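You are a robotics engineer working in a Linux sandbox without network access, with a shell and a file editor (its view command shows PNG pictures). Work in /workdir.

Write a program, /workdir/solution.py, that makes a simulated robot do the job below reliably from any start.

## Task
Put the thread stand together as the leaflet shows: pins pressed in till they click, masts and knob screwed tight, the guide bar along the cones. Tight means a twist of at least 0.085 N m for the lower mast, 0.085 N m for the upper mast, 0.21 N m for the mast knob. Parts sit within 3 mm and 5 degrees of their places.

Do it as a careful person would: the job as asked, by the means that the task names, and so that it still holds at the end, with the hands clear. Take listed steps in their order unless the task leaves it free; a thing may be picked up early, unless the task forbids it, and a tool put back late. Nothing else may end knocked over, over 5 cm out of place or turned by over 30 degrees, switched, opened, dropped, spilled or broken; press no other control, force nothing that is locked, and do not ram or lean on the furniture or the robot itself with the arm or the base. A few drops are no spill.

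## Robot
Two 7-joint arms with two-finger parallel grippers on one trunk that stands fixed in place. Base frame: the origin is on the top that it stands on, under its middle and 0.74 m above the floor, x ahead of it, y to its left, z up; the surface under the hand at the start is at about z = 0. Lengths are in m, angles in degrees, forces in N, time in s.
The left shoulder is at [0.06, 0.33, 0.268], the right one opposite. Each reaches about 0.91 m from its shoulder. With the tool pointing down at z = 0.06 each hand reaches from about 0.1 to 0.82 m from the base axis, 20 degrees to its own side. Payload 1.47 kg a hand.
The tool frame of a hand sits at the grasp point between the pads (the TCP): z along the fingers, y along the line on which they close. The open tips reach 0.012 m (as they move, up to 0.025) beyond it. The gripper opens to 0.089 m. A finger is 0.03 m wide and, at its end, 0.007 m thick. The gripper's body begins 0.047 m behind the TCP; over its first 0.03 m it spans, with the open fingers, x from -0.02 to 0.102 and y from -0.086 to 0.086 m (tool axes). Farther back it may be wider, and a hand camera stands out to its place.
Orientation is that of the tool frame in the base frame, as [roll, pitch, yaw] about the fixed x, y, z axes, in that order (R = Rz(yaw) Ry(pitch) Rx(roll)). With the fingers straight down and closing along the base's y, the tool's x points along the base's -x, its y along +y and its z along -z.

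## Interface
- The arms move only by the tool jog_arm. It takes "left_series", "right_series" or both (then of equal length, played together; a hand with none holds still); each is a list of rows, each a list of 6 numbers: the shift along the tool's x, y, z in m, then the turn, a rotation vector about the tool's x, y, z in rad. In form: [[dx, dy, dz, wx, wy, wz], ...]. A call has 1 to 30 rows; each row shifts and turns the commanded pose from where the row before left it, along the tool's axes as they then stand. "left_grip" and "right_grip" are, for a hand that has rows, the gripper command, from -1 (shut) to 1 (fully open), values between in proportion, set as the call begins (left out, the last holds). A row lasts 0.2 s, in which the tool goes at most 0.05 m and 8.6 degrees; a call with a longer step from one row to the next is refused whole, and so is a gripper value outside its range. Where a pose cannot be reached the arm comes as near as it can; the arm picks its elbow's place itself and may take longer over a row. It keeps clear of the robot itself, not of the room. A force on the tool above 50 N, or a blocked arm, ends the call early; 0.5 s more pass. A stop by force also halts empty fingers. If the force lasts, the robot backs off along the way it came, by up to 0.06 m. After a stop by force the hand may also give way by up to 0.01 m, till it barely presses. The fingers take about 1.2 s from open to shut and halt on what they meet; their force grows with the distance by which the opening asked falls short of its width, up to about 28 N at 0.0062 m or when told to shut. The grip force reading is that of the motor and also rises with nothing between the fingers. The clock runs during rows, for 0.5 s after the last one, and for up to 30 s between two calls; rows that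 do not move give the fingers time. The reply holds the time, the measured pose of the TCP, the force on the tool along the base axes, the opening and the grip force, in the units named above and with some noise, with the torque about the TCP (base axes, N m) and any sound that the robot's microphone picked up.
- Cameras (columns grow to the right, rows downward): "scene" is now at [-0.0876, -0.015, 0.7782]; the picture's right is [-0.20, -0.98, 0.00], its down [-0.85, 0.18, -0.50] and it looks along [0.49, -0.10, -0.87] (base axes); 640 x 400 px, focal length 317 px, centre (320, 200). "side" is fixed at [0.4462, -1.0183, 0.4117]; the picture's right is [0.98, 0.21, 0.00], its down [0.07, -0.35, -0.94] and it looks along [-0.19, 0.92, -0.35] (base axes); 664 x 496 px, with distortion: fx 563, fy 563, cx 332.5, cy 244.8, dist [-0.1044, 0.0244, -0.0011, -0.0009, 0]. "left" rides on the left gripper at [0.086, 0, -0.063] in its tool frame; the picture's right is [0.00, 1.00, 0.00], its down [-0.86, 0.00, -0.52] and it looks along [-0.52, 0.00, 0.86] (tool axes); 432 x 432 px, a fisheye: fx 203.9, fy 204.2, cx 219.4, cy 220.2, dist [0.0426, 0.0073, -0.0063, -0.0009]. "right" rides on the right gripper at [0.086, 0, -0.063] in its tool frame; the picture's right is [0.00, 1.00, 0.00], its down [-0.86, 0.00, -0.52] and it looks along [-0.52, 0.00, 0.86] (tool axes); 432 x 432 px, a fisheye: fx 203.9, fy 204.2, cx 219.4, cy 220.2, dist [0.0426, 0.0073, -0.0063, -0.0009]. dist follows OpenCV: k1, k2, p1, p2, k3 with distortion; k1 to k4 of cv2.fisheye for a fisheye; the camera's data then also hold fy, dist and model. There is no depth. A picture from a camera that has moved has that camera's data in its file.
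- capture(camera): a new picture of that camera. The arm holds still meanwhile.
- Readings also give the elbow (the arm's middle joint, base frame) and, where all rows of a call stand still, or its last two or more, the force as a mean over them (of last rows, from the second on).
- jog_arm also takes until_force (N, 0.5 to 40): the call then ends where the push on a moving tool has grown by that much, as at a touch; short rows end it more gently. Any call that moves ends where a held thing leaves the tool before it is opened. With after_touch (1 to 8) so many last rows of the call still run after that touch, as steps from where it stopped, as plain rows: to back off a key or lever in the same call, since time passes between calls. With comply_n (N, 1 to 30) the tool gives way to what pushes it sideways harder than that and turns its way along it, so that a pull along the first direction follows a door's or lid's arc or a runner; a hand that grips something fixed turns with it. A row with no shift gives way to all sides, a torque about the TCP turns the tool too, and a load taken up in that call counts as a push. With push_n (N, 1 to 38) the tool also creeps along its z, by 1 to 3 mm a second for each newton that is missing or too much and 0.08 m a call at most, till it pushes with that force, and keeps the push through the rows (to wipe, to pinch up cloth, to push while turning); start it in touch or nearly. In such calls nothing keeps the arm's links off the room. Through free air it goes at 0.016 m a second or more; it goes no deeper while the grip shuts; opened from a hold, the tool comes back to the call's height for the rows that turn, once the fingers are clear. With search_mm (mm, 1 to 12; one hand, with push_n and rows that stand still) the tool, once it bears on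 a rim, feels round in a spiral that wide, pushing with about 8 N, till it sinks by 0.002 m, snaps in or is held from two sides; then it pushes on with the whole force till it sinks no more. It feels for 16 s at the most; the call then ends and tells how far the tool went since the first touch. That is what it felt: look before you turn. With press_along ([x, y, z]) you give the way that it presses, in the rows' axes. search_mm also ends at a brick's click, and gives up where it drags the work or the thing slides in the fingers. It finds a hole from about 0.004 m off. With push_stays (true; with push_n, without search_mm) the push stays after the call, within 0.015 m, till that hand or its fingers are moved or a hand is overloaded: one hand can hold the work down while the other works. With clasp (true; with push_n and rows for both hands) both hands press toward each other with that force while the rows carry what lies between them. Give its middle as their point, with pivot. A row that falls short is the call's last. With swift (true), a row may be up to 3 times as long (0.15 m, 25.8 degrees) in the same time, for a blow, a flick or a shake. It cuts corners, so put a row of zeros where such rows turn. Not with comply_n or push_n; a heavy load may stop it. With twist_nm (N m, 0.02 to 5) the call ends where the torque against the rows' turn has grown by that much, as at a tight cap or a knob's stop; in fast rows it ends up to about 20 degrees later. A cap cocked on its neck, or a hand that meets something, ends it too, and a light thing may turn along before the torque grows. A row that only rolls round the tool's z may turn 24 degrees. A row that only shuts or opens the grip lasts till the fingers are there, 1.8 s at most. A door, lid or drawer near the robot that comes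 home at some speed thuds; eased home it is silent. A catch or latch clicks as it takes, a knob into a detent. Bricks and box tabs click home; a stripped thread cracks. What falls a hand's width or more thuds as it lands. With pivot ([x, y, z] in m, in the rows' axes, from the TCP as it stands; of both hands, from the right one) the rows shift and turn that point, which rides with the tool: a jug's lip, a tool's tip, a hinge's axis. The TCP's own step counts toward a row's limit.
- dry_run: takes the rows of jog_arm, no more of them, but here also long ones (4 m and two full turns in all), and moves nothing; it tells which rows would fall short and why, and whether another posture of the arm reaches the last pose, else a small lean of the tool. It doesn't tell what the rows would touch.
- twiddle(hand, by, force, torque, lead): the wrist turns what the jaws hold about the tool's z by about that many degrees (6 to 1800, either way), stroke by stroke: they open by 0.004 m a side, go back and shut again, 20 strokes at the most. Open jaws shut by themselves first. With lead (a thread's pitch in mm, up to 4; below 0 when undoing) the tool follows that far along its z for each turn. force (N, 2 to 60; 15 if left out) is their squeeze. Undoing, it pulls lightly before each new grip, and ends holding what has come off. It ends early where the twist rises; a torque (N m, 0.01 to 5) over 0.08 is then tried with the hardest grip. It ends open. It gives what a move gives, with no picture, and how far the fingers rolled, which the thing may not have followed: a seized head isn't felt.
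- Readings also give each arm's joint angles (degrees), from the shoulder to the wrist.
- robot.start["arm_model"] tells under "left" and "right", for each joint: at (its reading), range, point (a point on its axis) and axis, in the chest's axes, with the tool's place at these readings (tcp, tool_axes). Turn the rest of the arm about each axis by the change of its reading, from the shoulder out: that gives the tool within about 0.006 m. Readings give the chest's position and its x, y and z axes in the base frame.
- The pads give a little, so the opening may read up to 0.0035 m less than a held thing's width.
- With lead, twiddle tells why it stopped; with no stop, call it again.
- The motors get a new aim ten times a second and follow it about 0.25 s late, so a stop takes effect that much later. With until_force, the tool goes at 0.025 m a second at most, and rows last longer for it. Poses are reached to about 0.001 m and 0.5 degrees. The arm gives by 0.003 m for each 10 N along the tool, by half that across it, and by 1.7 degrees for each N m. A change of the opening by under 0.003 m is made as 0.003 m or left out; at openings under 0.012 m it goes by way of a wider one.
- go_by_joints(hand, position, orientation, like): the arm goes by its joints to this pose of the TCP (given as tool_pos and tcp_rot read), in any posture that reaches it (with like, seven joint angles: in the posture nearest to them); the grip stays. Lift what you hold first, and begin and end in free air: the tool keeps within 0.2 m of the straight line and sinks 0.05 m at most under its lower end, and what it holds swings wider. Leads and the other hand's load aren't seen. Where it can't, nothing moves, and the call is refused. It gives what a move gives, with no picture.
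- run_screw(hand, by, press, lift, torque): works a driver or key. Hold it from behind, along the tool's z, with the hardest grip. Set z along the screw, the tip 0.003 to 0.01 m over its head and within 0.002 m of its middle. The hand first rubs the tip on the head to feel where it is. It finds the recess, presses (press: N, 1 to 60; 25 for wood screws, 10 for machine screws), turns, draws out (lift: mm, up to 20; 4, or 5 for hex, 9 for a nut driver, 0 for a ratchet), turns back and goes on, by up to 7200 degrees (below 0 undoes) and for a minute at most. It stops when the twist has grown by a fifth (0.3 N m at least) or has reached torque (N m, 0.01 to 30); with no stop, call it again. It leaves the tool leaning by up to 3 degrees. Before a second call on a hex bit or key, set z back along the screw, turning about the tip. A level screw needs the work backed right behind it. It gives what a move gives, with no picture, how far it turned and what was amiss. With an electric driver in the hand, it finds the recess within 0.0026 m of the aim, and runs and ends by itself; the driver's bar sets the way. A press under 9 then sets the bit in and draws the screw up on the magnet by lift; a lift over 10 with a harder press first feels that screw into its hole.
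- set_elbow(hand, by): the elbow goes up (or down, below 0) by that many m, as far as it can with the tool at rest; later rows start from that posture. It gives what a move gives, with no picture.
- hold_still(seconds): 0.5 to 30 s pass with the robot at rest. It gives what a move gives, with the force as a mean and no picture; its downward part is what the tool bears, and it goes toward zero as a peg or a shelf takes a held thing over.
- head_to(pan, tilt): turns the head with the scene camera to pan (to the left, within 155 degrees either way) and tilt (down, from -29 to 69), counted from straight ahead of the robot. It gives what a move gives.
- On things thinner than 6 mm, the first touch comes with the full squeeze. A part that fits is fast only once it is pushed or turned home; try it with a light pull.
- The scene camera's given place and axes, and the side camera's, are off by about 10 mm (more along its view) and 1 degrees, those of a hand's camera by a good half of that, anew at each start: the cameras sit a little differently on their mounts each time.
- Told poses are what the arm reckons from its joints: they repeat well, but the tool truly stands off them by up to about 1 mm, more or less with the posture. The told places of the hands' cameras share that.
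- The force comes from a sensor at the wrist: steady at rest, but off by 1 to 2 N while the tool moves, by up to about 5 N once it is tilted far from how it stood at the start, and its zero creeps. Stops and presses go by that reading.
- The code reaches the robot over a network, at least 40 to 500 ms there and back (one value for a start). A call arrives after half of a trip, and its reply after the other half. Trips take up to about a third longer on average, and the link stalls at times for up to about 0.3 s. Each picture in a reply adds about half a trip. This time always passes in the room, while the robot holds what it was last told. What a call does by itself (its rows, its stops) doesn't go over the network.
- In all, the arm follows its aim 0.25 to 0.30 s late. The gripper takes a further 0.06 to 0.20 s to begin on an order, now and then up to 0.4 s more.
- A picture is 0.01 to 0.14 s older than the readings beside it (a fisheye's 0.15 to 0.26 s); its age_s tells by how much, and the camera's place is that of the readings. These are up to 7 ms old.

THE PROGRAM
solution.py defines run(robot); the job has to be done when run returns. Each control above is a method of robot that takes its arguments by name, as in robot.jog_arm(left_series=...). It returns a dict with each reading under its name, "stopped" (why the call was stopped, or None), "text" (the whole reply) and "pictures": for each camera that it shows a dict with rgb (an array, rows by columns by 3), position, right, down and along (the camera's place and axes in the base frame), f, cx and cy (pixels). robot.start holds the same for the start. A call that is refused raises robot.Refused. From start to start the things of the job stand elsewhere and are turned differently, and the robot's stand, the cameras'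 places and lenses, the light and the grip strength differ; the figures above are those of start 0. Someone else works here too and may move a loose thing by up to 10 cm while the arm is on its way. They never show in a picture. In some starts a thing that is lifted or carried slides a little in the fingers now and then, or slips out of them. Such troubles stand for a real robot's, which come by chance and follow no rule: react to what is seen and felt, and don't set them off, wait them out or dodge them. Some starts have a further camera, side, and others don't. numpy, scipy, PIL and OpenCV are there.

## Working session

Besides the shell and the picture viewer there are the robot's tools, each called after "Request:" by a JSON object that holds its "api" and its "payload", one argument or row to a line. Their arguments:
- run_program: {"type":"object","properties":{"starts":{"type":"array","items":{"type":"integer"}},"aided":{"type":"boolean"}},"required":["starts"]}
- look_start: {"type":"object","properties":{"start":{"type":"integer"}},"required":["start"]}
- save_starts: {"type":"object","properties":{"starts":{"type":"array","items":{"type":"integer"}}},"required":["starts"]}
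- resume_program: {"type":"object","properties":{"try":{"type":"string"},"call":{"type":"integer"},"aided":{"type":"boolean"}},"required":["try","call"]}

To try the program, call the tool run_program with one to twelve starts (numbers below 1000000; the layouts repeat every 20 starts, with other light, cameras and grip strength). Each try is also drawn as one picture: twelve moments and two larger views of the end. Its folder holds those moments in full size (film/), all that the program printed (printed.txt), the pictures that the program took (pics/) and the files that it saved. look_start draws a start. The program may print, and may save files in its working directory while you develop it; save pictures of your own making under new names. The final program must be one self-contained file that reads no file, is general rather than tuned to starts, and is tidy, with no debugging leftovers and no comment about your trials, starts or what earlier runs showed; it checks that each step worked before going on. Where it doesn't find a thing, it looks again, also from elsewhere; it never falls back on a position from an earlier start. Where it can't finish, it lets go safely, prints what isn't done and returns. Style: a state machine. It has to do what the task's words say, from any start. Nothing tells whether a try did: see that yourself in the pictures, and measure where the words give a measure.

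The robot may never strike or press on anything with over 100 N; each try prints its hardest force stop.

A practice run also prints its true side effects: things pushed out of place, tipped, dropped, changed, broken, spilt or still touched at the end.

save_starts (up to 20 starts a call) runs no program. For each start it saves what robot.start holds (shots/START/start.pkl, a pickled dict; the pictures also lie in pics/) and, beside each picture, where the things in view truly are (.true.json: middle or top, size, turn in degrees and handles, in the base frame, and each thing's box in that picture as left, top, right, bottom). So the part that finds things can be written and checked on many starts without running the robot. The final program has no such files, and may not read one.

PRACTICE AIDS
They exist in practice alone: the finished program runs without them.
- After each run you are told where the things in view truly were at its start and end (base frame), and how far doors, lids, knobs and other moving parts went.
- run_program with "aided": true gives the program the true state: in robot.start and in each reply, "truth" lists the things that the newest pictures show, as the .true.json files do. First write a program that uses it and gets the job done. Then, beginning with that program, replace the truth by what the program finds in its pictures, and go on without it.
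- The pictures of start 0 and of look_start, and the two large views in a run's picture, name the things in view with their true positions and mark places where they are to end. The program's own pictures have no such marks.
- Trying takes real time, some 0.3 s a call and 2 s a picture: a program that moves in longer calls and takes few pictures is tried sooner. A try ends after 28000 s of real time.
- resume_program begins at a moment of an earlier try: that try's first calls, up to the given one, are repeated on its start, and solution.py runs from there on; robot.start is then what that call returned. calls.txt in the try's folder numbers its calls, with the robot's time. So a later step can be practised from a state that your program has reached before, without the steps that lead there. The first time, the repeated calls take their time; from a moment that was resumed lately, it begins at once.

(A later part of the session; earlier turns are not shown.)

```bash
cd /workdir; python3 -c "
import cv2,scipy,numpy,PIL; print(cv2.__version__,scipy.__version__,numpy.__version__,PIL.__version__)
import importlib
for m in ['matplotlib','torch','sklearn','skimage','numba','mujoco']:
    try: importlib.import_module(m); print(m,'ok')
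    except Exception as e: print(m,'no')
"; which gcc g++; python3 - <<'E'
import json,pickle,glob
for s in range(20):
    T={}
    best=None
    for f in glob.glob(f'shots/{s}/pics/*.true.json'):
        d=json.load(open(f))['things']
        for t in d: T[(t['name'],tuple(t['centre']))]=t
    d=pickle.load(open(f'shots/{s}/start.pkl','rb'))
    print('==',s,len(T),d['left_tool_pos'],d['right_tool_pos'],d['head pan, tilt'],d['chest position'])
    for k in sorted(T):
        t=T[k]; print('  ',t['name'][-14:].ljust(14),t['centre'],t['size'],t['yaw'],t['tilt'],t['foot_top_z'])
E
```

```text
4.12.0 1.16.1 2.3.5 12.3.0
matplotlib no
torch no
sklearn no
skimage no
numba no
mujoco ok
== 0 16 [0.4554, 0.0823, 0.2769] [0.4066, -0.2212, 0.3113] [-11.8, 60.2] [-0.0001, -0.0, 0.2682]
   cone holder    [0.216, 0.298, 0.026] [0.049, 0.049, 0.035] 168.0 0 [0.008, 0.043]
   cone holder    [0.311, 0.224, 0.026] [0.049, 0.049, 0.035] -171.0 0 [0.008, 0.043]
   cone holder    [0.389, 0.052, 0.023] [0.049, 0.049, 0.035] -25.0 14 [-0.002, 0.047]
   cone pin       [0.371, 0.113, 0.053] [0.016, 0.016, 0.085] -97.0 0 [0.01, 0.095]
   cone pin       [0.379, 0.177, 0.053] [0.016, 0.016, 0.085] -97.0 0 [0.01, 0.095]
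   cone pin       [0.387, 0.242, 0.053] [0.016, 0.016, 0.085] -97.0 0 [0.01, 0.095]
   guide bar      [0.166, -0.361, 0.022] [0.21, 0.02, 0.008] -97.0 0 [0.018, 0.026]
   lower mast     [0.245, -0.285, 0.067] [0.016, 0.016, 0.118] -97.0 0 [0.008, 0.126]
   mast knob      [0.233, -0.339, 0.019] [0.03, 0.03, 0.021] 171.0 0 [0.008, 0.029]
   ng thread cone [0.348, -0.398, 0.058] [0.056, 0.056, 0.1] 82.0 0 [0.008, 0.108]
   ng thread cone [0.424, -0.206, 0.022] [0.056, 0.056, 0.1] -34.0 95 [-0.019, 0.063]
   ng thread cone [0.428, -0.514, 0.022] [0.056, 0.056, 0.1] 87.0 95 [-0.019, 0.063]
   and pincushion [0.254, 0.099, 0.027] [0.039, 0.039, 0.038] -133.0 0 [0.008, 0.047]
   ead stand base [0.253, -0.08, 0.017] [0.25, 0.15, 0.034] -97.0 0 [0.0, 0.034]
    stand leaflet [0.56, -0.139, 0.133] [0.42, 0.193, 0.265] -94.0 0 [0.0, 0.265]
   upper mast     [0.225, -0.454, 0.06] [0.016, 0.016, 0.103] -97.0 0 [0.008, 0.111]
== 1 16 [0.4629, -0.0032, 0.3182] [0.3508, -0.3592, 0.3484] [-20.2, 59.7] [-0.0001, -0.0001, 0.2679]
   cone holder    [0.216, 0.065, 0.026] [0.049, 0.049, 0.035] -98.0 0 [0.008, 0.043]
   cone holder    [0.238, 0.138, 0.026] [0.049, 0.049, 0.035] -98.0 0 [0.008, 0.043]
   cone holder    [0.274, 0.211, 0.026] [0.049, 0.049, 0.035] -139.0 0 [0.008, 0.043]
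   cone pin       [0.359, 0.057, 0.053] [0.016, 0.016, 0.085] -98.0 0 [0.01, 0.095]
   cone pin       [0.367, 0.121, 0.053] [0.016, 0.016, 0.085] -98.0 0 [0.01, 0.095]
   cone pin       [0.376, 0.185, 0.053] [0.016, 0.016, 0.085] -98.0 0 [0.01, 0.095]
   guide bar      [0.147, -0.415, 0.022] [0.21, 0.02, 0.008] -98.0 0 [0.018, 0.026]
   lower mast     [0.227, -0.34, 0.067] [0.016, 0.016, 0.118] -98.0 0 [0.008, 0.126]
   mast knob      [0.214, -0.424, 0.019] [0.03, 0.03, 0.021] -98.0 0 [0.008, 0.029]
   ng thread cone [0.268, -0.516, 0.058] [0.056, 0.056, 0.1] -122.0 0 [0.008, 0.108]
   ng thread cone [0.403, -0.358, 0.043] [0.056, 0.056, 0.1] 131.0 63 [-0.013, 0.098]
   ng thread cone [0.432, -0.487, 0.022] [0.056, 0.056, 0.1] -112.0 95 [-0.019, 0.063]
   and pincushion [0.411, 0.009, 0.023] [0.039, 0.039, 0.038] 100.0 15 [-0.002, 0.048]
   ead stand base [0.237, -0.134, 0.017] [0.25, 0.15, 0.034] -98.0 0 [0.0, 0.034]
    stand leaflet [0.545, -0.175, 0.133] [0.42, 0.193, 0.265] -97.0 0 [0.0, 0.265]
   upper mast     [0.205, -0.508, 0.06] [0.016, 0.016, 0.103] -98.0 0 [0.008, 0.111]
== 2 16 [0.3668, 0.1372, 0.3501] [0.3949, -0.2423, 0.3154] [-10.0, 62.9] [0.0001, -0.0001, 0.2679]
   cone board     [0.384, -0.384, 0.011] [0.26, 0.24, 0.021] -83.0 0 [0.0, 0.021]
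   cone holder    [0.103, 0.239, 0.018] [0.049, 0.049, 0.035] 77.0 0 [0.0, 0.035]
   cone holder    [0.253, 0.101, 0.026] [0.049, 0.049, 0.035] -82.0 0 [0.008, 0.043]
   cone holder    [0.254, 0.177, 0.026] [0.049, 0.049, 0.035] -82.0 0 [0.008, 0.043]
   cone pin       [0.373, 0.26, 0.053] [0.016, 0.016, 0.085] -82.0 0 [0.01, 0.095]
   cone pin       [0.382, 0.195, 0.053] [0.016, 0.016, 0.085] -82.0 0 [0.01, 0.095]
   cone pin       [0.392, 0.131, 0.053] [0.016, 0.016, 0.085] -82.0 0 [0.01, 0.095]
   guide bar      [0.296, -0.395, 0.022] [0.21, 0.02, 0.008] -83.0 0 [0.018, 0.026]
   lower mast     [0.356, -0.302, 0.067] [0.016, 0.016, 0.118] -83.0 0 [0.008, 0.126]
   mast knob      [0.38, -0.514, 0.019] [0.03, 0.03, 0.021] -83.0 0 [0.008, 0.029]
   ng thread cone [0.492, -0.157, 0.022] [0.056, 0.056, 0.1] -8.0 95 [-0.019, 0.063]
   ng thread cone [0.494, -0.492, 0.058] [0.056, 0.056, 0.1] -40.0 0 [0.008, 0.108]
   ng thread cone [0.494, -0.362, 0.058] [0.056, 0.056, 0.1] 35.0 0 [0.008, 0.108]
   and pincushion [0.346, 0.09, 0.027] [0.039, 0.039, 0.038] -20.0 0 [0.008, 0.047]
   ead stand base [0.314, -0.101, 0.017] [0.25, 0.15, 0.034] -83.0 0 [0.0, 0.034]
   upper mast     [0.376, -0.471, 0.06] [0.016, 0.016, 0.103] -83.0 0 [0.008, 0.111]
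== 3 16 [0.3845, 0.0758, 0.2866] [0.4025, -0.3147, 0.3489] [-13.3, 61.4] [0.0, 0.0001, 0.268]
   cone holder    [0.181, 0.331, 0.018] [0.049, 0.049, 0.035] -97.0 0 [0.0, 0.035]
   cone holder    [0.275, 0.167, 0.026] [0.049, 0.049, 0.035] -96.0 0 [0.008, 0.043]
   cone holder    [0.347, 0.18, 0.026] [0.049, 0.049, 0.035] 57.0 0 [0.008, 0.043]
   cone pin       [0.398, 0.089, 0.053] [0.016, 0.016, 0.085] -96.0 0 [0.01, 0.095]
   cone pin       [0.404, 0.154, 0.053] [0.016, 0.016, 0.085] -96.0 0 [0.01, 0.095]
   cone pin       [0.41, 0.219, 0.053] [0.016, 0.016, 0.085] -96.0 0 [0.01, 0.095]
   guide bar      [0.203, -0.389, 0.022] [0.21, 0.02, 0.008] -96.0 0 [0.018, 0.026]
   lower mast     [0.281, -0.311, 0.067] [0.016, 0.016, 0.118] -96.0 0 [0.008, 0.126]
   mast knob      [0.262, -0.373, 0.019] [0.03, 0.03, 0.021] 25.0 0 [0.008, 0.029]
   pin board      [0.334, 0.161, 0.011] [0.22, 0.22, 0.022] -96.0 0 [0.0, 0.022]
   ng thread cone [0.378, -0.38, 0.058] [0.056, 0.056, 0.1] -130.0 0 [0.008, 0.108]
   ng thread cone [0.434, -0.592, 0.022] [0.056, 0.056, 0.1] -135.0 95 [-0.019, 0.063]
   ng thread cone [0.451, -0.453, 0.05] [0.056, 0.056, 0.1] -7.0 0 [0.0, 0.1]
   and pincushion [0.315, 0.09, 0.027] [0.039, 0.039, 0.038] 0.0 0 [0.008, 0.047]
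   ead stand base [0.284, -0.106, 0.017] [0.25, 0.15, 0.034] -96.0 0 [0.0, 0.034]
   upper mast     [0.265, -0.48, 0.06] [0.016, 0.016, 0.103] -96.0 0 [0.008, 0.111]
== 4 16 [0.4502, 0.1067, 0.2723] [0.4909, -0.3044, 0.2486] [-2.2, 61.0] [-0.0, 0.0, 0.268]
   cone holder    [0.197, 0.315, 0.022] [0.049, 0.049, 0.035] 12.0 12 [0.0, 0.044]
   cone holder    [0.222, 0.189, 0.026] [0.049, 0.049, 0.035] -80.0 0 [0.008, 0.043]
   cone holder    [0.224, 0.113, 0.026] [0.049, 0.049, 0.035] -80.0 0 [0.008, 0.043]
   cone pin       [0.338, 0.276, 0.053] [0.016, 0.016, 0.085] -80.0 0 [0.01, 0.095]
   cone pin       [0.35, 0.212, 0.053] [0.016, 0.016, 0.085] -80.0 0 [0.01, 0.095]
   cone pin       [0.362, 0.148, 0.053] [0.016, 0.016, 0.085] -80.0 0 [0.01, 0.095]
   guide bar      [0.223, -0.374, 0.022] [0.21, 0.02, 0.008] -86.0 0 [0.018, 0.026]
   lower mast     [0.287, -0.284, 0.067] [0.016, 0.016, 0.118] -86.0 0 [0.008, 0.126]
   mast knob      [0.301, -0.514, 0.014] [0.03, 0.03, 0.021] -148.0 83 [-0.006, 0.035]
   ng thread cone [0.341, -0.37, 0.058] [0.056, 0.056, 0.1] -45.0 0 [0.008, 0.108]
   ng thread cone [0.368, -0.473, 0.058] [0.056, 0.056, 0.1] -48.0 0 [0.008, 0.108]
   ng thread cone [0.507, -0.361, 0.022] [0.056, 0.056, 0.1] -100.0 95 [-0.019, 0.063]
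   and pincushion [0.286, 0.181, 0.027] [0.039, 0.039, 0.038] 91.0 0 [0.008, 0.047]
   ead stand base [0.257, -0.081, 0.017] [0.25, 0.15, 0.034] -86.0 0 [0.0, 0.034]
    stand leaflet [0.538, -0.03, 0.133] [0.42, 0.193, 0.265] -87.0 0 [0.0, 0.265]
   upper mast     [0.298, -0.454, 0.06] [0.016, 0.016, 0.103] -86.0 0 [0.008, 0.111]
== 5 16 [0.3905, 0.0285, 0.3264] [0.4375, -0.4041, 0.3324] [-20.7, 63.8] [-0.0001, 0.0001, 0.2679]
   cone holder    [0.094, 0.215, 0.018] [0.049, 0.049, 0.035] -134.0 0 [0.0, 0.035]
   cone holder    [0.242, 0.14, 0.026] [0.049, 0.049, 0.035] -87.0 0 [0.008, 0.043]
   cone holder    [0.397, 0.03, 0.024] [0.049, 0.049, 0.035] -84.0 16 [0.0, 0.048]
   cone pin       [0.368, 0.213, 0.053] [0.016, 0.016, 0.085] -87.0 0 [0.01, 0.095]
   cone pin       [0.371, 0.148, 0.053] [0.016, 0.016, 0.085] -87.0 0 [0.01, 0.095]
   cone pin       [0.375, 0.083, 0.053] [0.016, 0.016, 0.085] -87.0 0 [0.01, 0.095]
   guide bar      [0.257, -0.42, 0.022] [0.21, 0.02, 0.008] -87.0 0 [0.018, 0.026]
   lower mast     [0.322, -0.331, 0.067] [0.016, 0.016, 0.118] -87.0 0 [0.008, 0.126]
   mast knob      [0.302, -0.428, 0.019] [0.03, 0.03, 0.021] -169.0 0 [0.008, 0.029]
   ng thread cone [0.404, -0.418, 0.058] [0.056, 0.056, 0.1] -114.0 0 [0.008, 0.108]
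   ng thread cone [0.506, -0.404, 0.05] [0.056, 0.056, 0.1] -123.0 0 [0.0, 0.1]
   ng thread cone [0.541, -0.577, 0.022] [0.056, 0.056, 0.1] 46.0 95 [-0.019, 0.063]
   and pincushion [0.29, 0.212, 0.027] [0.039, 0.039, 0.038] -175.0 0 [0.008, 0.047]
   ead stand base [0.293, -0.127, 0.017] [0.25, 0.15, 0.034] -87.0 0 [0.0, 0.034]
    stand leaflet [0.594, -0.105, 0.133] [0.42, 0.193, 0.265] -89.0 0 [0.0, 0.265]
   upper mast     [0.332, -0.501, 0.06] [0.016, 0.016, 0.103] -87.0 0 [0.008, 0.111]
== 6 16 [0.4616, 0.018, 0.294] [0.1226, -0.7256, 0.3114] [-18.6, 63.9] [-0.0, 0.0001, 0.268]
   cone holder    [0.109, 0.195, 0.018] [0.049, 0.049, 0.035] 55.0 0 [0.0, 0.035]
   cone holder    [0.219, 0.042, 0.026] [0.049, 0.049, 0.035] -92.0 0 [0.008, 0.043]
   cone holder    [0.417, 0.087, 0.023] [0.049, 0.049, 0.035] 9.0 13 [-0.001, 0.046]
   cone pin       [0.361, 0.048, 0.053] [0.016, 0.016, 0.085] -92.0 0 [0.01, 0.095]
   cone pin       [0.363, 0.113, 0.053] [0.016, 0.016, 0.085] -92.0 0 [0.01, 0.095]
   cone pin       [0.365, 0.178, 0.053] [0.016, 0.016, 0.085] -92.0 0 [0.01, 0.095]
   guide bar      [0.199, -0.443, 0.022] [0.21, 0.02, 0.008] -92.0 0 [0.018, 0.026]
   lower mast     [0.272, -0.36, 0.067] [0.016, 0.016, 0.118] -92.0 0 [0.008, 0.126]
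   mast knob      [0.241, -0.609, 0.011] [0.03, 0.03, 0.021] 11.0 0 [0.0, 0.021]
   ng thread cone [0.387, -0.427, 0.058] [0.056, 0.056, 0.1] -6.0 0 [0.008, 0.108]
   ng thread cone [0.4, -0.348, 0.058] [0.056, 0.056, 0.1] 115.0 0 [0.008, 0.108]
   ng thread cone [0.434, -0.637, 0.022] [0.056, 0.056, 0.1] 36.0 95 [-0.019, 0.063]
   and pincushion [0.308, 0.034, 0.027] [0.039, 0.039, 0.038] -133.0 0 [0.008, 0.047]
   ead stand base [0.26, -0.154, 0.017] [0.25, 0.15, 0.034] -92.0 0 [0.0, 0.034]
    stand leaflet [0.572, -0.144, 0.133] [0.42, 0.193, 0.265] -90.0 0 [0.0, 0.265]
   upper mast     [0.267, -0.529, 0.06] [0.016, 0.016, 0.103] -92.0 0 [0.008, 0.111]
== 7 16 [0.3831, 0.0817, 0.3441] [0.4116, -0.3405, 0.3027] [-20.2, 63.7] [0.0, 0.0, 0.268]
   cone board     [0.301, -0.425, 0.011] [0.26, 0.24, 0.021] -91.0 0 [0.0, 0.021]
   cone holder    [0.123, 0.245, 0.018] [0.049, 0.049, 0.035] -77.0 0 [0.0, 0.035]
   cone holder    [0.246, 0.045, 0.026] [0.049, 0.049, 0.035] 1.0 0 [0.008, 0.043]
   cone holder    [0.323, 0.212, 0.026] [0.049, 0.049, 0.035] -176.0 0 [0.008, 0.043]
   cone pin       [0.37, 0.069, 0.053] [0.016, 0.016, 0.085] -91.0 0 [0.01, 0.095]
   cone pin       [0.371, 0.134, 0.053] [0.016, 0.016, 0.085] -91.0 0 [0.01, 0.095]
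   cone pin       [0.372, 0.199, 0.053] [0.016, 0.016, 0.085] -91.0 0 [0.01, 0.095]
   guide bar      [0.213, -0.423, 0.022] [0.21, 0.02, 0.008] -91.0 0 [0.018, 0.026]
   lower mast     [0.284, -0.339, 0.067] [0.016, 0.016, 0.118] -91.0 0 [0.008, 0.126]
   mast knob      [0.258, -0.453, 0.019] [0.03, 0.03, 0.021] -77.0 0 [0.008, 0.029]
   ng thread cone [0.396, -0.521, 0.058] [0.056, 0.056, 0.1] 148.0 0 [0.008, 0.108]
   ng thread cone [0.452, -0.246, 0.022] [0.056, 0.056, 0.1] 176.0 95 [-0.019, 0.063]
   ng thread cone [0.463, -0.429, 0.05] [0.056, 0.056, 0.1] 124.0 0 [0.0, 0.1]
   and pincushion [0.312, 0.039, 0.027] [0.039, 0.039, 0.038] -82.0 0 [0.008, 0.047]
   ead stand base [0.271, -0.134, 0.017] [0.25, 0.15, 0.034] -91.0 0 [0.0, 0.034]
   upper mast     [0.281, -0.509, 0.06] [0.016, 0.016, 0.103] -91.0 0 [0.008, 0.111]
== 8 16 [0.4952, -0.0106, 0.2704] [0.4622, -0.4438, 0.2619] [-18.0, 65.9] [-0.0001, 0.0001, 0.2679]
   cone holder    [-0.076, 0.08, 0.018] [0.049, 0.049, 0.035] 149.0 0 [0.0, 0.035]
   cone holder    [0.098, 0.057, 0.026] [0.049, 0.049, 0.035] -56.0 0 [0.008, 0.043]
   cone holder    [0.131, -0.012, 0.026] [0.049, 0.049, 0.035] -56.0 0 [0.008, 0.043]
   cone pin       [0.169, 0.184, 0.053] [0.016, 0.016, 0.085] -56.0 0 [0.01, 0.095]
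   cone pin       [0.206, 0.13, 0.053] [0.016, 0.016, 0.085] -56.0 0 [0.01, 0.095]
   cone pin       [0.242, 0.077, 0.053] [0.016, 0.016, 0.085] -56.0 0 [0.01, 0.095]
   guide bar      [0.399, -0.416, 0.022] [0.21, 0.02, 0.008] -56.0 0 [0.018, 0.026]
   lower mast     [0.409, -0.306, 0.067] [0.016, 0.016, 0.118] -56.0 0 [0.008, 0.126]
   mast knob      [0.455, -0.377, 0.019] [0.03, 0.03, 0.021] -56.0 0 [0.008, 0.029]
   ng thread cone [0.486, -0.245, 0.058] [0.056, 0.056, 0.1] -56.0 0 [0.008, 0.108]
   ng thread cone [0.641, -0.251, 0.022] [0.056, 0.056, 0.1] -66.0 95 [-0.019, 0.063]
   ng thread cone [0.649, -0.489, 0.022] [0.056, 0.056, 0.1] 25.0 95 [-0.019, 0.063]
   and pincushion [0.18, 0.034, 0.027] [0.039, 0.039, 0.038] -97.0 0 [0.008, 0.047]
   ead stand base [0.279, -0.146, 0.017] [0.25, 0.15, 0.034] -56.0 0 [0.0, 0.034]
    stand leaflet [0.499, 0.03, 0.133] [0.42, 0.193, 0.265] -59.0 0 [0.0, 0.265]
   upper mast     [0.505, -0.447, 0.06] [0.016, 0.016, 0.103] -56.0 0 [0.008, 0.111]
== 9 16 [0.2713, 0.6707, 0.3283] [0.4622, -0.0235, 0.3492] [5.0, 65.8] [0.0, -0.0, 0.268]
   cone holder    [0.041, 0.431, 0.018] [0.049, 0.049, 0.035] -82.0 0 [0.0, 0.035]
   cone holder    [0.181, 0.223, 0.026] [0.049, 0.049, 0.035] -84.0 0 [0.008, 0.043]
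   cone holder    [0.221, 0.335, 0.026] [0.049, 0.049, 0.035] 21.0 0 [0.008, 0.043]
   cone pin       [0.307, 0.377, 0.053] [0.016, 0.016, 0.085] -84.0 0 [0.01, 0.095]
   cone pin       [0.314, 0.313, 0.053] [0.016, 0.016, 0.085] -84.0 0 [0.01, 0.095]
   cone pin       [0.321, 0.248, 0.053] [0.016, 0.016, 0.085] -84.0 0 [0.01, 0.095]
   guide bar      [0.229, -0.26, 0.022] [0.21, 0.02, 0.008] -84.0 0 [0.018, 0.026]
   lower mast     [0.289, -0.168, 0.067] [0.016, 0.016, 0.118] -84.0 0 [0.008, 0.126]
   mast knob      [0.28, -0.424, 0.011] [0.03, 0.03, 0.021] -3.0 0 [0.0, 0.021]
   ng thread cone [0.386, -0.15, 0.058] [0.056, 0.056, 0.1] -84.0 0 [0.008, 0.108]
   ng thread cone [0.396, -0.242, 0.058] [0.056, 0.056, 0.1] -84.0 0 [0.008, 0.108]
   ng thread cone [0.398, -0.445, 0.022] [0.056, 0.056, 0.1] 8.0 95 [-0.019, 0.063]
   and pincushion [0.255, 0.237, 0.027] [0.039, 0.039, 0.038] -64.0 0 [0.008, 0.047]
   ead stand base [0.25, 0.034, 0.017] [0.25, 0.15, 0.034] -84.0 0 [0.0, 0.034]
    stand leaflet [0.507, 0.135, 0.133] [0.42, 0.193, 0.265] -85.0 0 [0.0, 0.265]
   upper mast     [0.308, -0.337, 0.06] [0.016, 0.016, 0.103] -84.0 0 [0.008, 0.111]
== 10 16 [0.4122, 0.2108, 0.2484] [0.4446, -0.1283, 0.247] [7.6, 60.4] [-0.0, -0.0001, 0.2678]
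   cone holder    [0.131, 0.418, 0.018] [0.049, 0.049, 0.035] 10.0 0 [0.0, 0.035]
   cone holder    [0.219, 0.183, 0.026] [0.049, 0.049, 0.035] -88.0 0 [0.008, 0.043]
   cone holder    [0.304, 0.306, 0.026] [0.049, 0.049, 0.035] 104.0 0 [0.008, 0.043]
   cone pin       [0.357, 0.327, 0.053] [0.016, 0.016, 0.085] -88.0 0 [0.01, 0.095]
   cone pin       [0.359, 0.262, 0.053] [0.016, 0.016, 0.085] -88.0 0 [0.01, 0.095]
   cone pin       [0.361, 0.197, 0.053] [0.016, 0.016, 0.085] -88.0 0 [0.01, 0.095]
   guide bar      [0.227, -0.302, 0.022] [0.21, 0.02, 0.008] -88.0 0 [0.018, 0.026]
   lower mast     [0.295, -0.215, 0.067] [0.016, 0.016, 0.118] -88.0 0 [0.008, 0.126]
   mast knob      [0.275, -0.344, 0.019] [0.03, 0.03, 0.021] -174.0 0 [0.008, 0.029]
   ng thread cone [0.389, -0.42, 0.058] [0.056, 0.056, 0.1] -115.0 0 [0.008, 0.108]
   ng thread cone [0.405, -0.192, 0.058] [0.056, 0.056, 0.1] 126.0 0 [0.008, 0.108]
   ng thread cone [0.478, -0.281, 0.05] [0.056, 0.056, 0.1] -94.0 0 [0.0, 0.1]
   and pincushion [0.294, 0.209, 0.027] [0.039, 0.039, 0.038] 23.0 0 [0.008, 0.047]
   ead stand base [0.272, -0.011, 0.017] [0.25, 0.15, 0.034] -88.0 0 [0.0, 0.034]
    stand leaflet [0.523, 0.118, 0.133] [0.42, 0.193, 0.265] -88.0 0 [0.0, 0.265]
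   upper mast     [0.3, -0.385, 0.06] [0.016, 0.016, 0.103] -88.0 0 [0.008, 0.111]
== 11 16 [0.3665, 0.138, 0.3092] [0.4408, -0.14, 0.2863] [3.6, 60.7] [0.0001, -0.0001, 0.268]
   cone holder    [0.205, 0.159, 0.026] [0.049, 0.049, 0.035] -82.0 0 [0.008, 0.043]
   cone holder    [0.214, 0.397, 0.018] [0.049, 0.049, 0.035] 39.0 0 [0.0, 0.035]
   cone holder    [0.282, 0.188, 0.026] [0.049, 0.049, 0.035] 47.0 0 [0.008, 0.043]
   cone pin       [0.325, 0.318, 0.053] [0.016, 0.016, 0.085] -82.0 0 [0.01, 0.095]
   cone pin       [0.335, 0.253, 0.053] [0.016, 0.016, 0.085] -82.0 0 [0.01, 0.095]
   cone pin       [0.344, 0.189, 0.053] [0.016, 0.016, 0.085] -82.0 0 [0.01, 0.095]
   guide bar      [0.269, -0.322, 0.022] [0.21, 0.02, 0.008] -82.0 0 [0.018, 0.026]
   lower mast     [0.326, -0.228, 0.067] [0.016, 0.016, 0.118] -82.0 0 [0.008, 0.126]
   mast knob      [0.336, -0.312, 0.019] [0.03, 0.03, 0.021] -82.0 0 [0.008, 0.029]
   ng thread cone [0.466, -0.279, 0.058] [0.056, 0.056, 0.1] -165.0 0 [0.008, 0.108]
   ng thread cone [0.466, -0.112, 0.022] [0.056, 0.056, 0.1] 8.0 95 [-0.019, 0.063]
   ng thread cone [0.486, -0.393, 0.058] [0.056, 0.056, 0.1] -51.0 0 [0.008, 0.108]
   and pincushion [0.254, 0.322, 0.027] [0.039, 0.039, 0.038] -166.0 0 [0.008, 0.047]
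   ead stand base [0.279, -0.027, 0.017] [0.25, 0.15, 0.034] -82.0 0 [0.0, 0.034]
    stand leaflet [0.576, 0.003, 0.133] [0.42, 0.193, 0.265] -80.0 0 [0.0, 0.265]
   upper mast     [0.35, -0.396, 0.06] [0.016, 0.016, 0.103] -82.0 0 [0.008, 0.111]
== 12 16 [0.5, 0.0071, 0.2916] [0.1347, -0.7234, 0.3091] [-23.3, 63.3] [0.0001, 0.0001, 0.2679]
   cone holder    [0.11, 0.233, 0.018] [0.049, 0.049, 0.035] -75.0 0 [0.0, 0.035]
   cone holder    [0.307, 0.014, 0.026] [0.049, 0.049, 0.035] 172.0 0 [0.008, 0.043]
   cone holder    [0.334, 0.186, 0.026] [0.049, 0.049, 0.035] 170.0 0 [0.008, 0.043]
   cone pin       [0.391, 0.041, 0.053] [0.016, 0.016, 0.085] -93.0 0 [0.01, 0.095]
   cone pin       [0.394, 0.106, 0.053] [0.016, 0.016, 0.085] -93.0 0 [0.01, 0.095]
   cone pin       [0.397, 0.171, 0.053] [0.016, 0.016, 0.085] -93.0 0 [0.01, 0.095]
   guide bar      [0.217, -0.445, 0.022] [0.21, 0.02, 0.008] -93.0 0 [0.018, 0.026]
   lower mast     [0.291, -0.364, 0.067] [0.016, 0.016, 0.118] -93.0 0 [0.008, 0.126]
   mast knob      [0.277, -0.609, 0.011] [0.03, 0.03, 0.021] 118.0 0 [0.0, 0.021]
   ng thread cone [0.371, -0.654, 0.022] [0.056, 0.056, 0.1] 7.0 95 [-0.019, 0.063]
   ng thread cone [0.416, -0.369, 0.058] [0.056, 0.056, 0.1] 177.0 0 [0.008, 0.108]
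   ng thread cone [0.463, -0.46, 0.05] [0.056, 0.056, 0.1] 109.0 0 [0.0, 0.1]
   and pincushion [0.444, 0.014, 0.023] [0.039, 0.039, 0.038] -48.0 17 [-0.003, 0.05]
   ead stand base [0.285, -0.159, 0.017] [0.25, 0.15, 0.034] -93.0 0 [0.0, 0.034]
    stand leaflet [0.595, -0.165, 0.133] [0.42, 0.193, 0.265] -93.0 0 [0.0, 0.265]
   upper mast     [0.282, -0.534, 0.06] [0.016, 0.016, 0.103] -93.0 0 [0.008, 0.111]
== 13 16 [0.3857, 0.0676, 0.333] [0.3865, -0.2547, 0.3356] [-15.0, 62.3] [0.0002, -0.0, 0.268]
   cone holder    [0.168, 0.33, 0.018] [0.049, 0.049, 0.035] -56.0 0 [0.0, 0.035]
   cone holder    [0.215, 0.093, 0.026] [0.049, 0.049, 0.035] -89.0 0 [0.008, 0.043]
   cone holder    [0.226, 0.169, 0.026] [0.049, 0.049, 0.035] -89.0 0 [0.008, 0.043]
   cone pin       [0.355, 0.236, 0.053] [0.016, 0.016, 0.085] -89.0 0 [0.01, 0.095]
   cone pin       [0.356, 0.171, 0.053] [0.016, 0.016, 0.085] -89.0 0 [0.01, 0.095]
   cone pin       [0.357, 0.106, 0.053] [0.016, 0.016, 0.085] -89.0 0 [0.01, 0.095]
   guide bar      [0.218, -0.392, 0.022] [0.21, 0.02, 0.008] -89.0 0 [0.018, 0.026]
   lower mast     [0.286, -0.305, 0.067] [0.016, 0.016, 0.118] -89.0 0 [0.008, 0.126]
   mast knob      [0.224, -0.555, 0.011] [0.03, 0.03, 0.021] 165.0 0 [0.0, 0.021]
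   ng thread cone [0.4, -0.275, 0.058] [0.056, 0.056, 0.1] 88.0 0 [0.008, 0.108]
   ng thread cone [0.491, -0.525, 0.022] [0.056, 0.056, 0.1] -125.0 95 [-0.019, 0.063]
   ng thread cone [0.511, -0.421, 0.022] [0.056, 0.056, 0.1] -100.0 95 [-0.019, 0.063]
   and pincushion [0.304, 0.097, 0.027] [0.039, 0.039, 0.038] 84.0 0 [0.008, 0.047]
   ead stand base [0.266, -0.101, 0.017] [0.25, 0.15, 0.034] -89.0 0 [0.0, 0.034]
    stand leaflet [0.575, -0.1, 0.133] [0.42, 0.193, 0.265] -95.0 0 [0.0, 0.265]
   upper mast     [0.289, -0.475, 0.06] [0.016, 0.016, 0.103] -89.0 0 [0.008, 0.111]
== 14 16 [0.4453, 0.1254, 0.2595] [0.3583, -0.1578, 0.3227] [-3.6, 60.3] [-0.0, -0.0, 0.2677]
   cone holder    [0.125, 0.248, 0.022] [0.049, 0.049, 0.035] -178.0 12 [-0.001, 0.045]
   cone holder    [0.211, 0.179, 0.026] [0.049, 0.049, 0.035] -77.0 0 [0.008, 0.043]
   cone holder    [0.217, 0.104, 0.026] [0.049, 0.049, 0.035] -77.0 0 [0.008, 0.043]
   cone pin       [0.324, 0.272, 0.053] [0.016, 0.016, 0.085] -77.0 0 [0.01, 0.095]
   cone pin       [0.338, 0.208, 0.053] [0.016, 0.016, 0.085] -77.0 0 [0.01, 0.095]
   cone pin       [0.353, 0.145, 0.053] [0.016, 0.016, 0.085] -77.0 0 [0.01, 0.095]
   guide bar      [0.319, -0.37, 0.022] [0.21, 0.02, 0.008] -77.0 0 [0.018, 0.026]
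   lower mast     [0.369, -0.272, 0.067] [0.016, 0.016, 0.118] -77.0 0 [0.008, 0.126]
   mast knob      [0.394, -0.393, 0.019] [0.03, 0.03, 0.021] -63.0 0 [0.008, 0.029]
   ng thread cone [0.463, -0.243, 0.058] [0.056, 0.056, 0.1] -77.0 0 [0.008, 0.108]
   ng thread cone [0.565, -0.309, 0.05] [0.056, 0.056, 0.1] 107.0 0 [0.0, 0.1]
   ng thread cone [0.605, -0.484, 0.022] [0.056, 0.056, 0.1] 68.0 95 [-0.019, 0.063]
   and pincushion [0.285, 0.207, 0.027] [0.039, 0.039, 0.038] -78.0 0 [0.008, 0.047]
   ead stand base [0.306, -0.076, 0.017] [0.25, 0.15, 0.034] -77.0 0 [0.0, 0.034]
    stand leaflet [0.58, 0.057, 0.133] [0.42, 0.193, 0.265] -78.0 0 [0.0, 0.265]
   upper mast     [0.407, -0.438, 0.06] [0.016, 0.016, 0.103] -77.0 0 [0.008, 0.111]
== 15 16 [0.528, -0.0033, 0.2873] [0.4708, -0.4034, 0.2546] [-22.4, 62.6] [0.0001, -0.0002, 0.268]
   cone board     [0.371, -0.468, 0.011] [0.26, 0.24, 0.021] -81.0 0 [0.0, 0.021]
   cone holder    [0.159, 0.228, 0.018] [0.049, 0.049, 0.035] 83.0 0 [0.0, 0.035]
   cone holder    [0.245, 0.149, 0.026] [0.049, 0.049, 0.035] -83.0 0 [0.008, 0.043]
   cone holder    [0.295, 0.03, 0.026] [0.049, 0.049, 0.035] -61.0 0 [0.008, 0.043]
   cone pin       [0.33, 0.159, 0.053] [0.016, 0.016, 0.085] -81.0 0 [0.01, 0.095]
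   cone pin       [0.341, 0.095, 0.053] [0.016, 0.016, 0.085] -81.0 0 [0.01, 0.095]
   cone pin       [0.351, 0.031, 0.053] [0.016, 0.016, 0.085] -81.0 0 [0.01, 0.095]
   guide bar      [0.284, -0.482, 0.022] [0.21, 0.02, 0.008] -81.0 0 [0.018, 0.026]
   lower mast     [0.34, -0.387, 0.067] [0.016, 0.016, 0.118] -81.0 0 [0.008, 0.126]
   mast knob      [0.332, -0.465, 0.019] [0.03, 0.03, 0.021] -148.0 0 [0.008, 0.029]
   ng thread cone [0.435, -0.364, 0.058] [0.056, 0.056, 0.1] -81.0 0 [0.008, 0.108]
   ng thread cone [0.45, -0.455, 0.058] [0.056, 0.056, 0.1] -81.0 0 [0.008, 0.108]
   ng thread cone [0.489, -0.654, 0.022] [0.056, 0.056, 0.1] 1.0 95 [-0.019, 0.063]
   and pincushion [0.387, 0.165, 0.023] [0.039, 0.039, 0.038] -120.0 16 [-0.003, 0.049]
   ead stand base [0.29, -0.187, 0.017] [0.25, 0.15, 0.034] -81.0 0 [0.0, 0.034]
   upper mast     [0.367, -0.554, 0.06] [0.016, 0.016, 0.103] -81.0 0 [0.008, 0.111]
== 16 16 [0.3827, 0.5146, 0.3156] [0.4629, 0.0078, 0.28] [4.7, 62.8] [-0.0, 0.0, 0.268]
   cone holder    [0.18, 0.467, 0.018] [0.049, 0.049, 0.035] 179.0 0 [0.0, 0.035]
   cone holder    [0.256, 0.334, 0.026] [0.049, 0.049, 0.035] -103.0 0 [0.008, 0.043]
   cone holder    [0.284, 0.405, 0.026] [0.049, 0.049, 0.035] -103.0 0 [0.008, 0.043]
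   cone pin       [0.396, 0.313, 0.053] [0.016, 0.016, 0.085] -103.0 0 [0.01, 0.095]
   cone pin       [0.41, 0.377, 0.053] [0.016, 0.016, 0.085] -103.0 0 [0.01, 0.095]
   cone pin       [0.425, 0.44, 0.053] [0.016, 0.016, 0.085] -103.0 0 [0.01, 0.095]
   guide bar      [0.144, -0.138, 0.022] [0.21, 0.02, 0.008] -103.0 0 [0.018, 0.026]
   lower mast     [0.231, -0.07, 0.067] [0.016, 0.016, 0.118] -103.0 0 [0.008, 0.126]
   mast knob      [0.204, -0.188, 0.019] [0.03, 0.03, 0.021] -163.0 0 [0.008, 0.029]
   ng thread cone [0.299, -0.291, 0.058] [0.056, 0.056, 0.1] -71.0 0 [0.008, 0.108]
   ng thread cone [0.34, -0.162, 0.058] [0.056, 0.056, 0.1] -168.0 0 [0.008, 0.108]
   ng thread cone [0.35, -0.069, 0.058] [0.056, 0.056, 0.1] 6.0 0 [0.008, 0.108]
   and pincushion [0.344, 0.374, 0.027] [0.039, 0.039, 0.038] -147.0 0 [0.008, 0.047]
   ead stand base [0.259, 0.134, 0.017] [0.25, 0.15, 0.034] -103.0 0 [0.0, 0.034]
    stand leaflet [0.552, 0.064, 0.133] [0.42, 0.193, 0.265] -105.0 0 [0.0, 0.265]
   upper mast     [0.193, -0.236, 0.06] [0.016, 0.016, 0.103] -103.0 0 [0.008, 0.111]
== 17 16 [0.4067, 0.2855, 0.3147] [0.4598, -0.0498, 0.2583] [6.2, 63.7] [-0.0, -0.0, 0.2681]
   cone holder    [0.188, 0.239, 0.026] [0.049, 0.049, 0.035] -90.0 0 [0.008, 0.043]
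   cone holder    [0.2, 0.314, 0.026] [0.049, 0.049, 0.035] -90.0 0 [0.008, 0.043]
   cone holder    [0.224, 0.472, 0.018] [0.049, 0.049, 0.035] 91.0 0 [0.0, 0.035]
   cone pin       [0.33, 0.248, 0.053] [0.016, 0.016, 0.085] -90.0 0 [0.01, 0.095]
   cone pin       [0.33, 0.313, 0.053] [0.016, 0.016, 0.085] -90.0 0 [0.01, 0.095]
   cone pin       [0.331, 0.378, 0.053] [0.016, 0.016, 0.085] -90.0 0 [0.01, 0.095]
   guide bar      [0.179, -0.246, 0.022] [0.21, 0.02, 0.008] -90.0 0 [0.018, 0.026]
   lower mast     [0.249, -0.161, 0.067] [0.016, 0.016, 0.118] -90.0 0 [0.008, 0.126]
   mast knob      [0.246, -0.273, 0.019] [0.03, 0.03, 0.021] 151.0 0 [0.008, 0.029]
   ng thread cone [0.324, -0.243, 0.058] [0.056, 0.056, 0.1] 11.0 0 [0.008, 0.108]
   ng thread cone [0.347, -0.155, 0.058] [0.056, 0.056, 0.1] -90.0 0 [0.008, 0.108]
   ng thread cone [0.35, -0.353, 0.058] [0.056, 0.056, 0.1] 37.0 0 [0.008, 0.108]
   and pincushion [0.265, 0.279, 0.027] [0.039, 0.039, 0.038] -90.0 0 [0.008, 0.047]
   ead stand base [0.234, 0.044, 0.017] [0.25, 0.15, 0.034] -90.0 0 [0.0, 0.034]
    stand leaflet [0.52, 0.121, 0.133] [0.42, 0.193, 0.265] -88.0 0 [0.0, 0.265]
   upper mast     [0.248, -0.331, 0.06] [0.016, 0.016, 0.103] -90.0 0 [0.008, 0.111]
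== 18 16 [0.3944, 0.3062, 0.3064] [0.3805, -0.0954, 0.3299] [12.6, 62.0] [-0.0, 0.0001, 0.268]
   cone holder    [0.209, 0.445, 0.018] [0.049, 0.049, 0.035] 149.0 0 [0.0, 0.035]
   cone holder    [0.212, 0.291, 0.026] [0.049, 0.049, 0.035] -84.0 0 [0.008, 0.043]
   cone holder    [0.268, 0.369, 0.026] [0.049, 0.049, 0.035] 150.0 0 [0.008, 0.043]
   cone pin       [0.335, 0.369, 0.053] [0.016, 0.016, 0.085] -84.0 0 [0.01, 0.095]
   cone pin       [0.342, 0.304, 0.053] [0.016, 0.016, 0.085] -84.0 0 [0.01, 0.095]
   cone pin       [0.348, 0.239, 0.053] [0.016, 0.016, 0.085] -84.0 0 [0.01, 0.095]
   guide bar      [0.251, -0.268, 0.022] [0.21, 0.02, 0.008] -84.0 0 [0.018, 0.026]
   lower mast     [0.312, -0.177, 0.067] [0.016, 0.016, 0.118] -84.0 0 [0.008, 0.126]
   mast knob      [0.341, -0.24, 0.019] [0.03, 0.03, 0.021] -56.0 0 [0.008, 0.029]
   pin board      [0.272, 0.297, 0.011] [0.22, 0.22, 0.022] -84.0 0 [0.0, 0.022]
   ng thread cone [0.432, -0.137, 0.058] [0.056, 0.056, 0.1] 154.0 0 [0.008, 0.108]
   ng thread cone [0.501, -0.225, 0.05] [0.056, 0.056, 0.1] 153.0 0 [0.0, 0.1]
   ng thread cone [0.533, -0.299, 0.022] [0.056, 0.056, 0.1] 108.0 95 [-0.019, 0.063]
   and pincushion [0.39, 0.371, 0.023] [0.039, 0.039, 0.038] -159.0 18 [-0.002, 0.049]
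   ead stand base [0.275, 0.026, 0.017] [0.25, 0.15, 0.034] -84.0 0 [0.0, 0.034]
   upper mast     [0.33, -0.346, 0.06] [0.016, 0.016, 0.103] -84.0 0 [0.008, 0.111]
== 19 16 [0.4338, 0.1612, 0.2658] [0.4133, -0.2084, 0.2493] [-10.0, 67.3] [0.0002, 0.0, 0.2681]
   cone holder    [-0.004, 0.192, 0.018] [0.049, 0.049, 0.035] 63.0 0 [0.0, 0.035]
   cone holder    [0.138, 0.093, 0.026] [0.049, 0.049, 0.035] -78.0 0 [0.008, 0.043]
   cone holder    [0.186, 0.257, 0.026] [0.049, 0.049, 0.035] 106.0 0 [0.008, 0.043]
   cone pin       [0.247, 0.26, 0.053] [0.016, 0.016, 0.085] -78.0 0 [0.01, 0.095]
   cone pin       [0.261, 0.197, 0.053] [0.016, 0.016, 0.085] -78.0 0 [0.01, 0.095]
   cone pin       [0.275, 0.133, 0.053] [0.016, 0.016, 0.085] -78.0 0 [0.01, 0.095]
   guide bar      [0.236, -0.382, 0.022] [0.21, 0.02, 0.008] -78.0 0 [0.018, 0.026]
   lower mast     [0.286, -0.284, 0.067] [0.016, 0.016, 0.118] -78.0 0 [0.008, 0.126]
   mast knob      [0.302, -0.528, 0.011] [0.03, 0.03, 0.021] 90.0 0 [0.0, 0.021]
   ng thread cone [0.382, -0.302, 0.058] [0.056, 0.056, 0.1] -2.0 0 [0.008, 0.108]
   ng thread cone [0.387, -0.219, 0.058] [0.056, 0.056, 0.1] -171.0 0 [0.008, 0.108]
   ng thread cone [0.452, -0.436, 0.058] [0.056, 0.056, 0.1] -145.0 0 [0.008, 0.108]
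   and pincushion [0.324, 0.168, 0.023] [0.039, 0.039, 0.038] -118.0 17 [-0.003, 0.05]
   ead stand base [0.226, -0.087, 0.017] [0.25, 0.15, 0.034] -78.0 0 [0.0, 0.034]
    stand leaflet [0.544, -0.141, 0.133] [0.42, 0.193, 0.265] -73.0 0 [0.0, 0.265]
   upper mast     [0.322, -0.45, 0.06] [0.016, 0.016, 0.103] -78.0 0 [0.008, 0.111]which: no gcc in (/usr/local/sbin:/usr/local/bin:/usr/sbin:/usr/bin:/sbin:/bin)
which: no g++ in (/usr/local/sbin:/usr/local/bin:/usr/sbin:/usr/bin:/sbin:/bin)
```

Request:
{"api": "look_start", "payload": {
  "start": 16
}}

```text
clock: 0.0
left_tool_pos: [0.3827, 0.5146, 0.3156]
left_tcp_rot: [179.9, 0.2, -179.9]
left_force: [0.0, 0.0, 0.0]
left_moment: [0.0, 0.0, 0.0]
left_grip_width: 0.0888
left_finger_force: 0.0
left_joint angles: [-60.4, -23.7, 25.0, 123.3, 10.1, 78.3, 140.9]
left_elbow: [0.043, 0.2549, 0.555]
right_tool_pos: [0.4629, 0.0078, 0.28]
right_tcp_rot: [180.0, 0.0, 180.0]
right_force: [0.0, 0.0, 0.0]
right_moment: [0.0, 0.0, 0.0]
right_grip_width: 0.0888
right_finger_force: 0.1
right_joint angles: [31.5, 9.4, 9.3, 97.1, -1.6, 73.6, -138.9]
right_elbow: [0.1399, -0.2709, 0.5489]
chest position: [-0.0, 0.0, 0.268]
chest axes: [[1.0, -0.0002, 0.0], [0.0002, 1.0, 0.0], [0.0, 0.0, 1.0]]
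head pan, tilt: [4.7, 62.8]
pictures: runs/002_start16/pics/000_scene.png, runs/002_start16/pics/000_right.png, runs/002_start16/pics/000_left.png, runs/002_start16/pics/000_side.png
```

```bash
cd /workdir; python3 - <<'E'
import cv2
ims=[cv2.imread(f'shots/{s}/pics/000_scene.png') for s in (6,9,12,8)]
import numpy as np
cv2.imwrite('pics/m.png',np.vstack([np.hstack(ims[:2]),np.hstack(ims[2:])]))
E
```

```text
(no output)
```

View /workdir/pics/m.png

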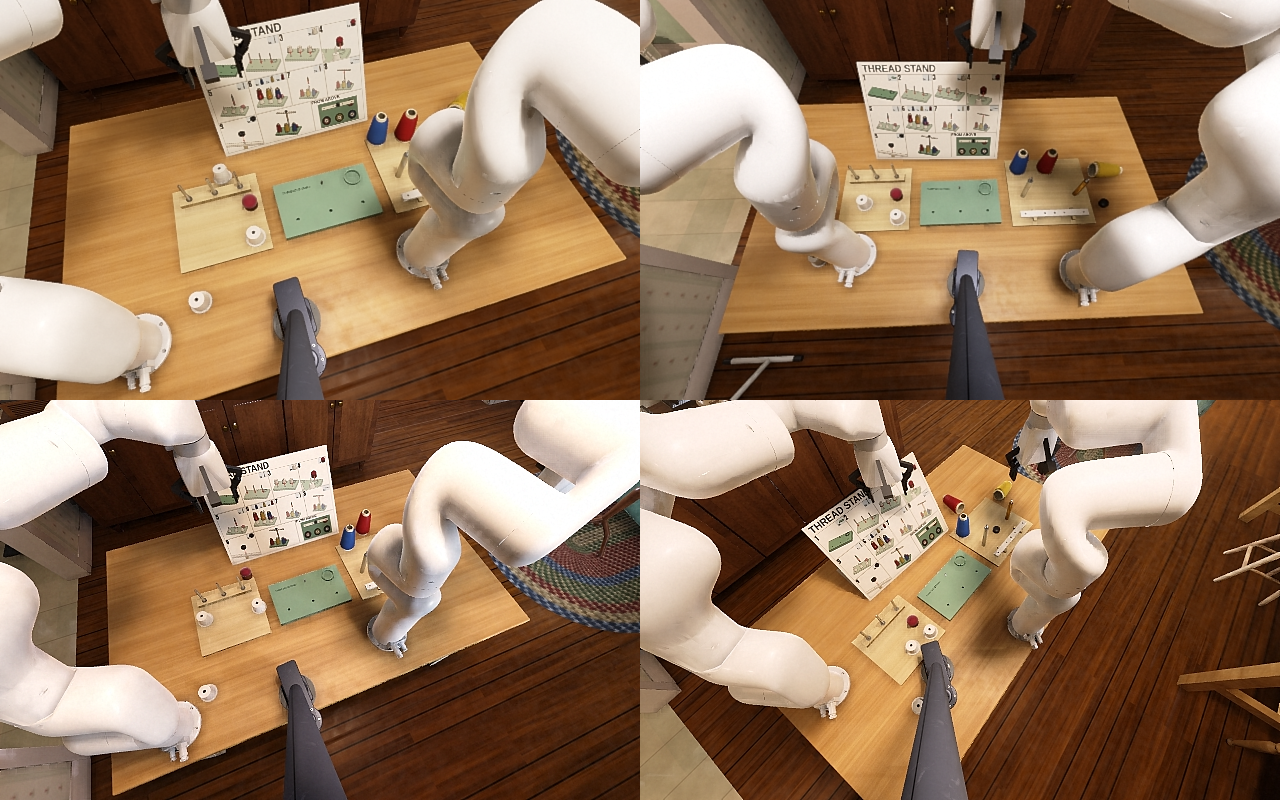

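```bash
mkdir -p /workdir/dev; cd /workdir; cat > dev/lib0.py <<'E'
import numpy as np, pickle, os, time
from scipy.spatial.transform import Rotation as Rot
def Rz(a): return Rot.from_euler('z',a,degrees=True).as_matrix()
def Ry(a): return Rot.from_euler('y',a,degrees=True).as_matrix()
def Rx(a): return Rot.from_euler('x',a,degrees=True).as_matrix()
DOWN=np.diag([-1.,1,-1])
class Bot:
    def __init__(s,robot):
        s.r=robot; s.last=robot.start; s.cmd={}
        for h in('left','right'): s.sync(h)
    def pose(s,h):
        return np.array(s.last[h+'_tool_pos']),Rot.from_euler('xyz',s.last[h+'_tcp_rot'],degrees=True).as_matrix()
    def sync(s,h): s.cmd[h]=s.pose(h)
    def rows(s,h,p1,R1,step=0.04,ang=8,p0R0=None):
        p0,R0=p0R0 or s.pose(h)
        w=Rot.from_matrix(R0.T@R1).as_rotvec()
        n=int(max(1,np.ceil(np.linalg.norm(p1-p0)/step),np.ceil(np.degrees(np.linalg.norm(w))/ang)))
        rows=[];R=R0
        for i in range(n):
            rows.append(list(map(float,np.r_[R.T@(p1-p0)/n,w/n]))); R=R@Rot.from_rotvec(w/n).as_matrix()
        return rows
    def jog(s,h,rows,grip=None,**k):
        if grip is not None: k[h+'_grip']=float(grip)
        s.last=s.r.jog_arm(**{h+'_series':rows},**k); return s.last
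    def move(s,h,p,R=None,step=0.04,ang=8,**k):
        p=np.array(p,float)
        if R is None: R=s.pose(h)[1]
        rows=s.rows(h,p,R,step,ang)
        for i in range(0,len(rows),30):
            r=s.jog(h,rows[i:i+30],**k)
            if r['stopped']: print('stopped',r['stopped']); break
        return r
    def cap(s,c):
        r=s.r.capture(camera=c); return r
E
cat > solution.py <<'E'
import sys,os
print(os.getcwd(), os.listdir('.'))
exec(open('/workdir/dev/lib0.py').read())
def run(robot):
    b=Bot(robot)
    lf=[t for t in robot.start['truth'] if 'leaflet' in t['name']][0]
    print(lf)
    c=np.array(lf['centre']); A=Rz(lf['yaw']+90)
    up=A@np.array([0.193,0,0.265]); up/=np.linalg.norm(up)
    left=A@np.array([0,1.,0]); n=np.cross(up,left)
    print(n)
    r=b.move('left',[0.35,0.35,0.35]); print(r['text'], list(r['pictures']), list(r))
    out=[]
    R=A@Ry(-50)@DOWN
    first=True
    for v in (0.1,0.01,-0.06):
      for u in ((0.15,0.05,-0.05,-0.15) if v!=0.01 else (-0.15,-0.05,0.05,0.15)):
        cam=c+up*v+left*u+n*0.11
        p=cam-R@np.array([0.086,0,-0.063])
        if first: b.move('right',p+n*0.05,R); first=False
        r=b.move('right',p,R)
        t=time.time(); r=b.cap('right'); out.append(r['pictures']['right']); print(time.time()-t)
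    print(r['text'],list(r))
    pickle.dump(out,open('leaf.pkl','wb'))
E
```

```text
(no output)
```

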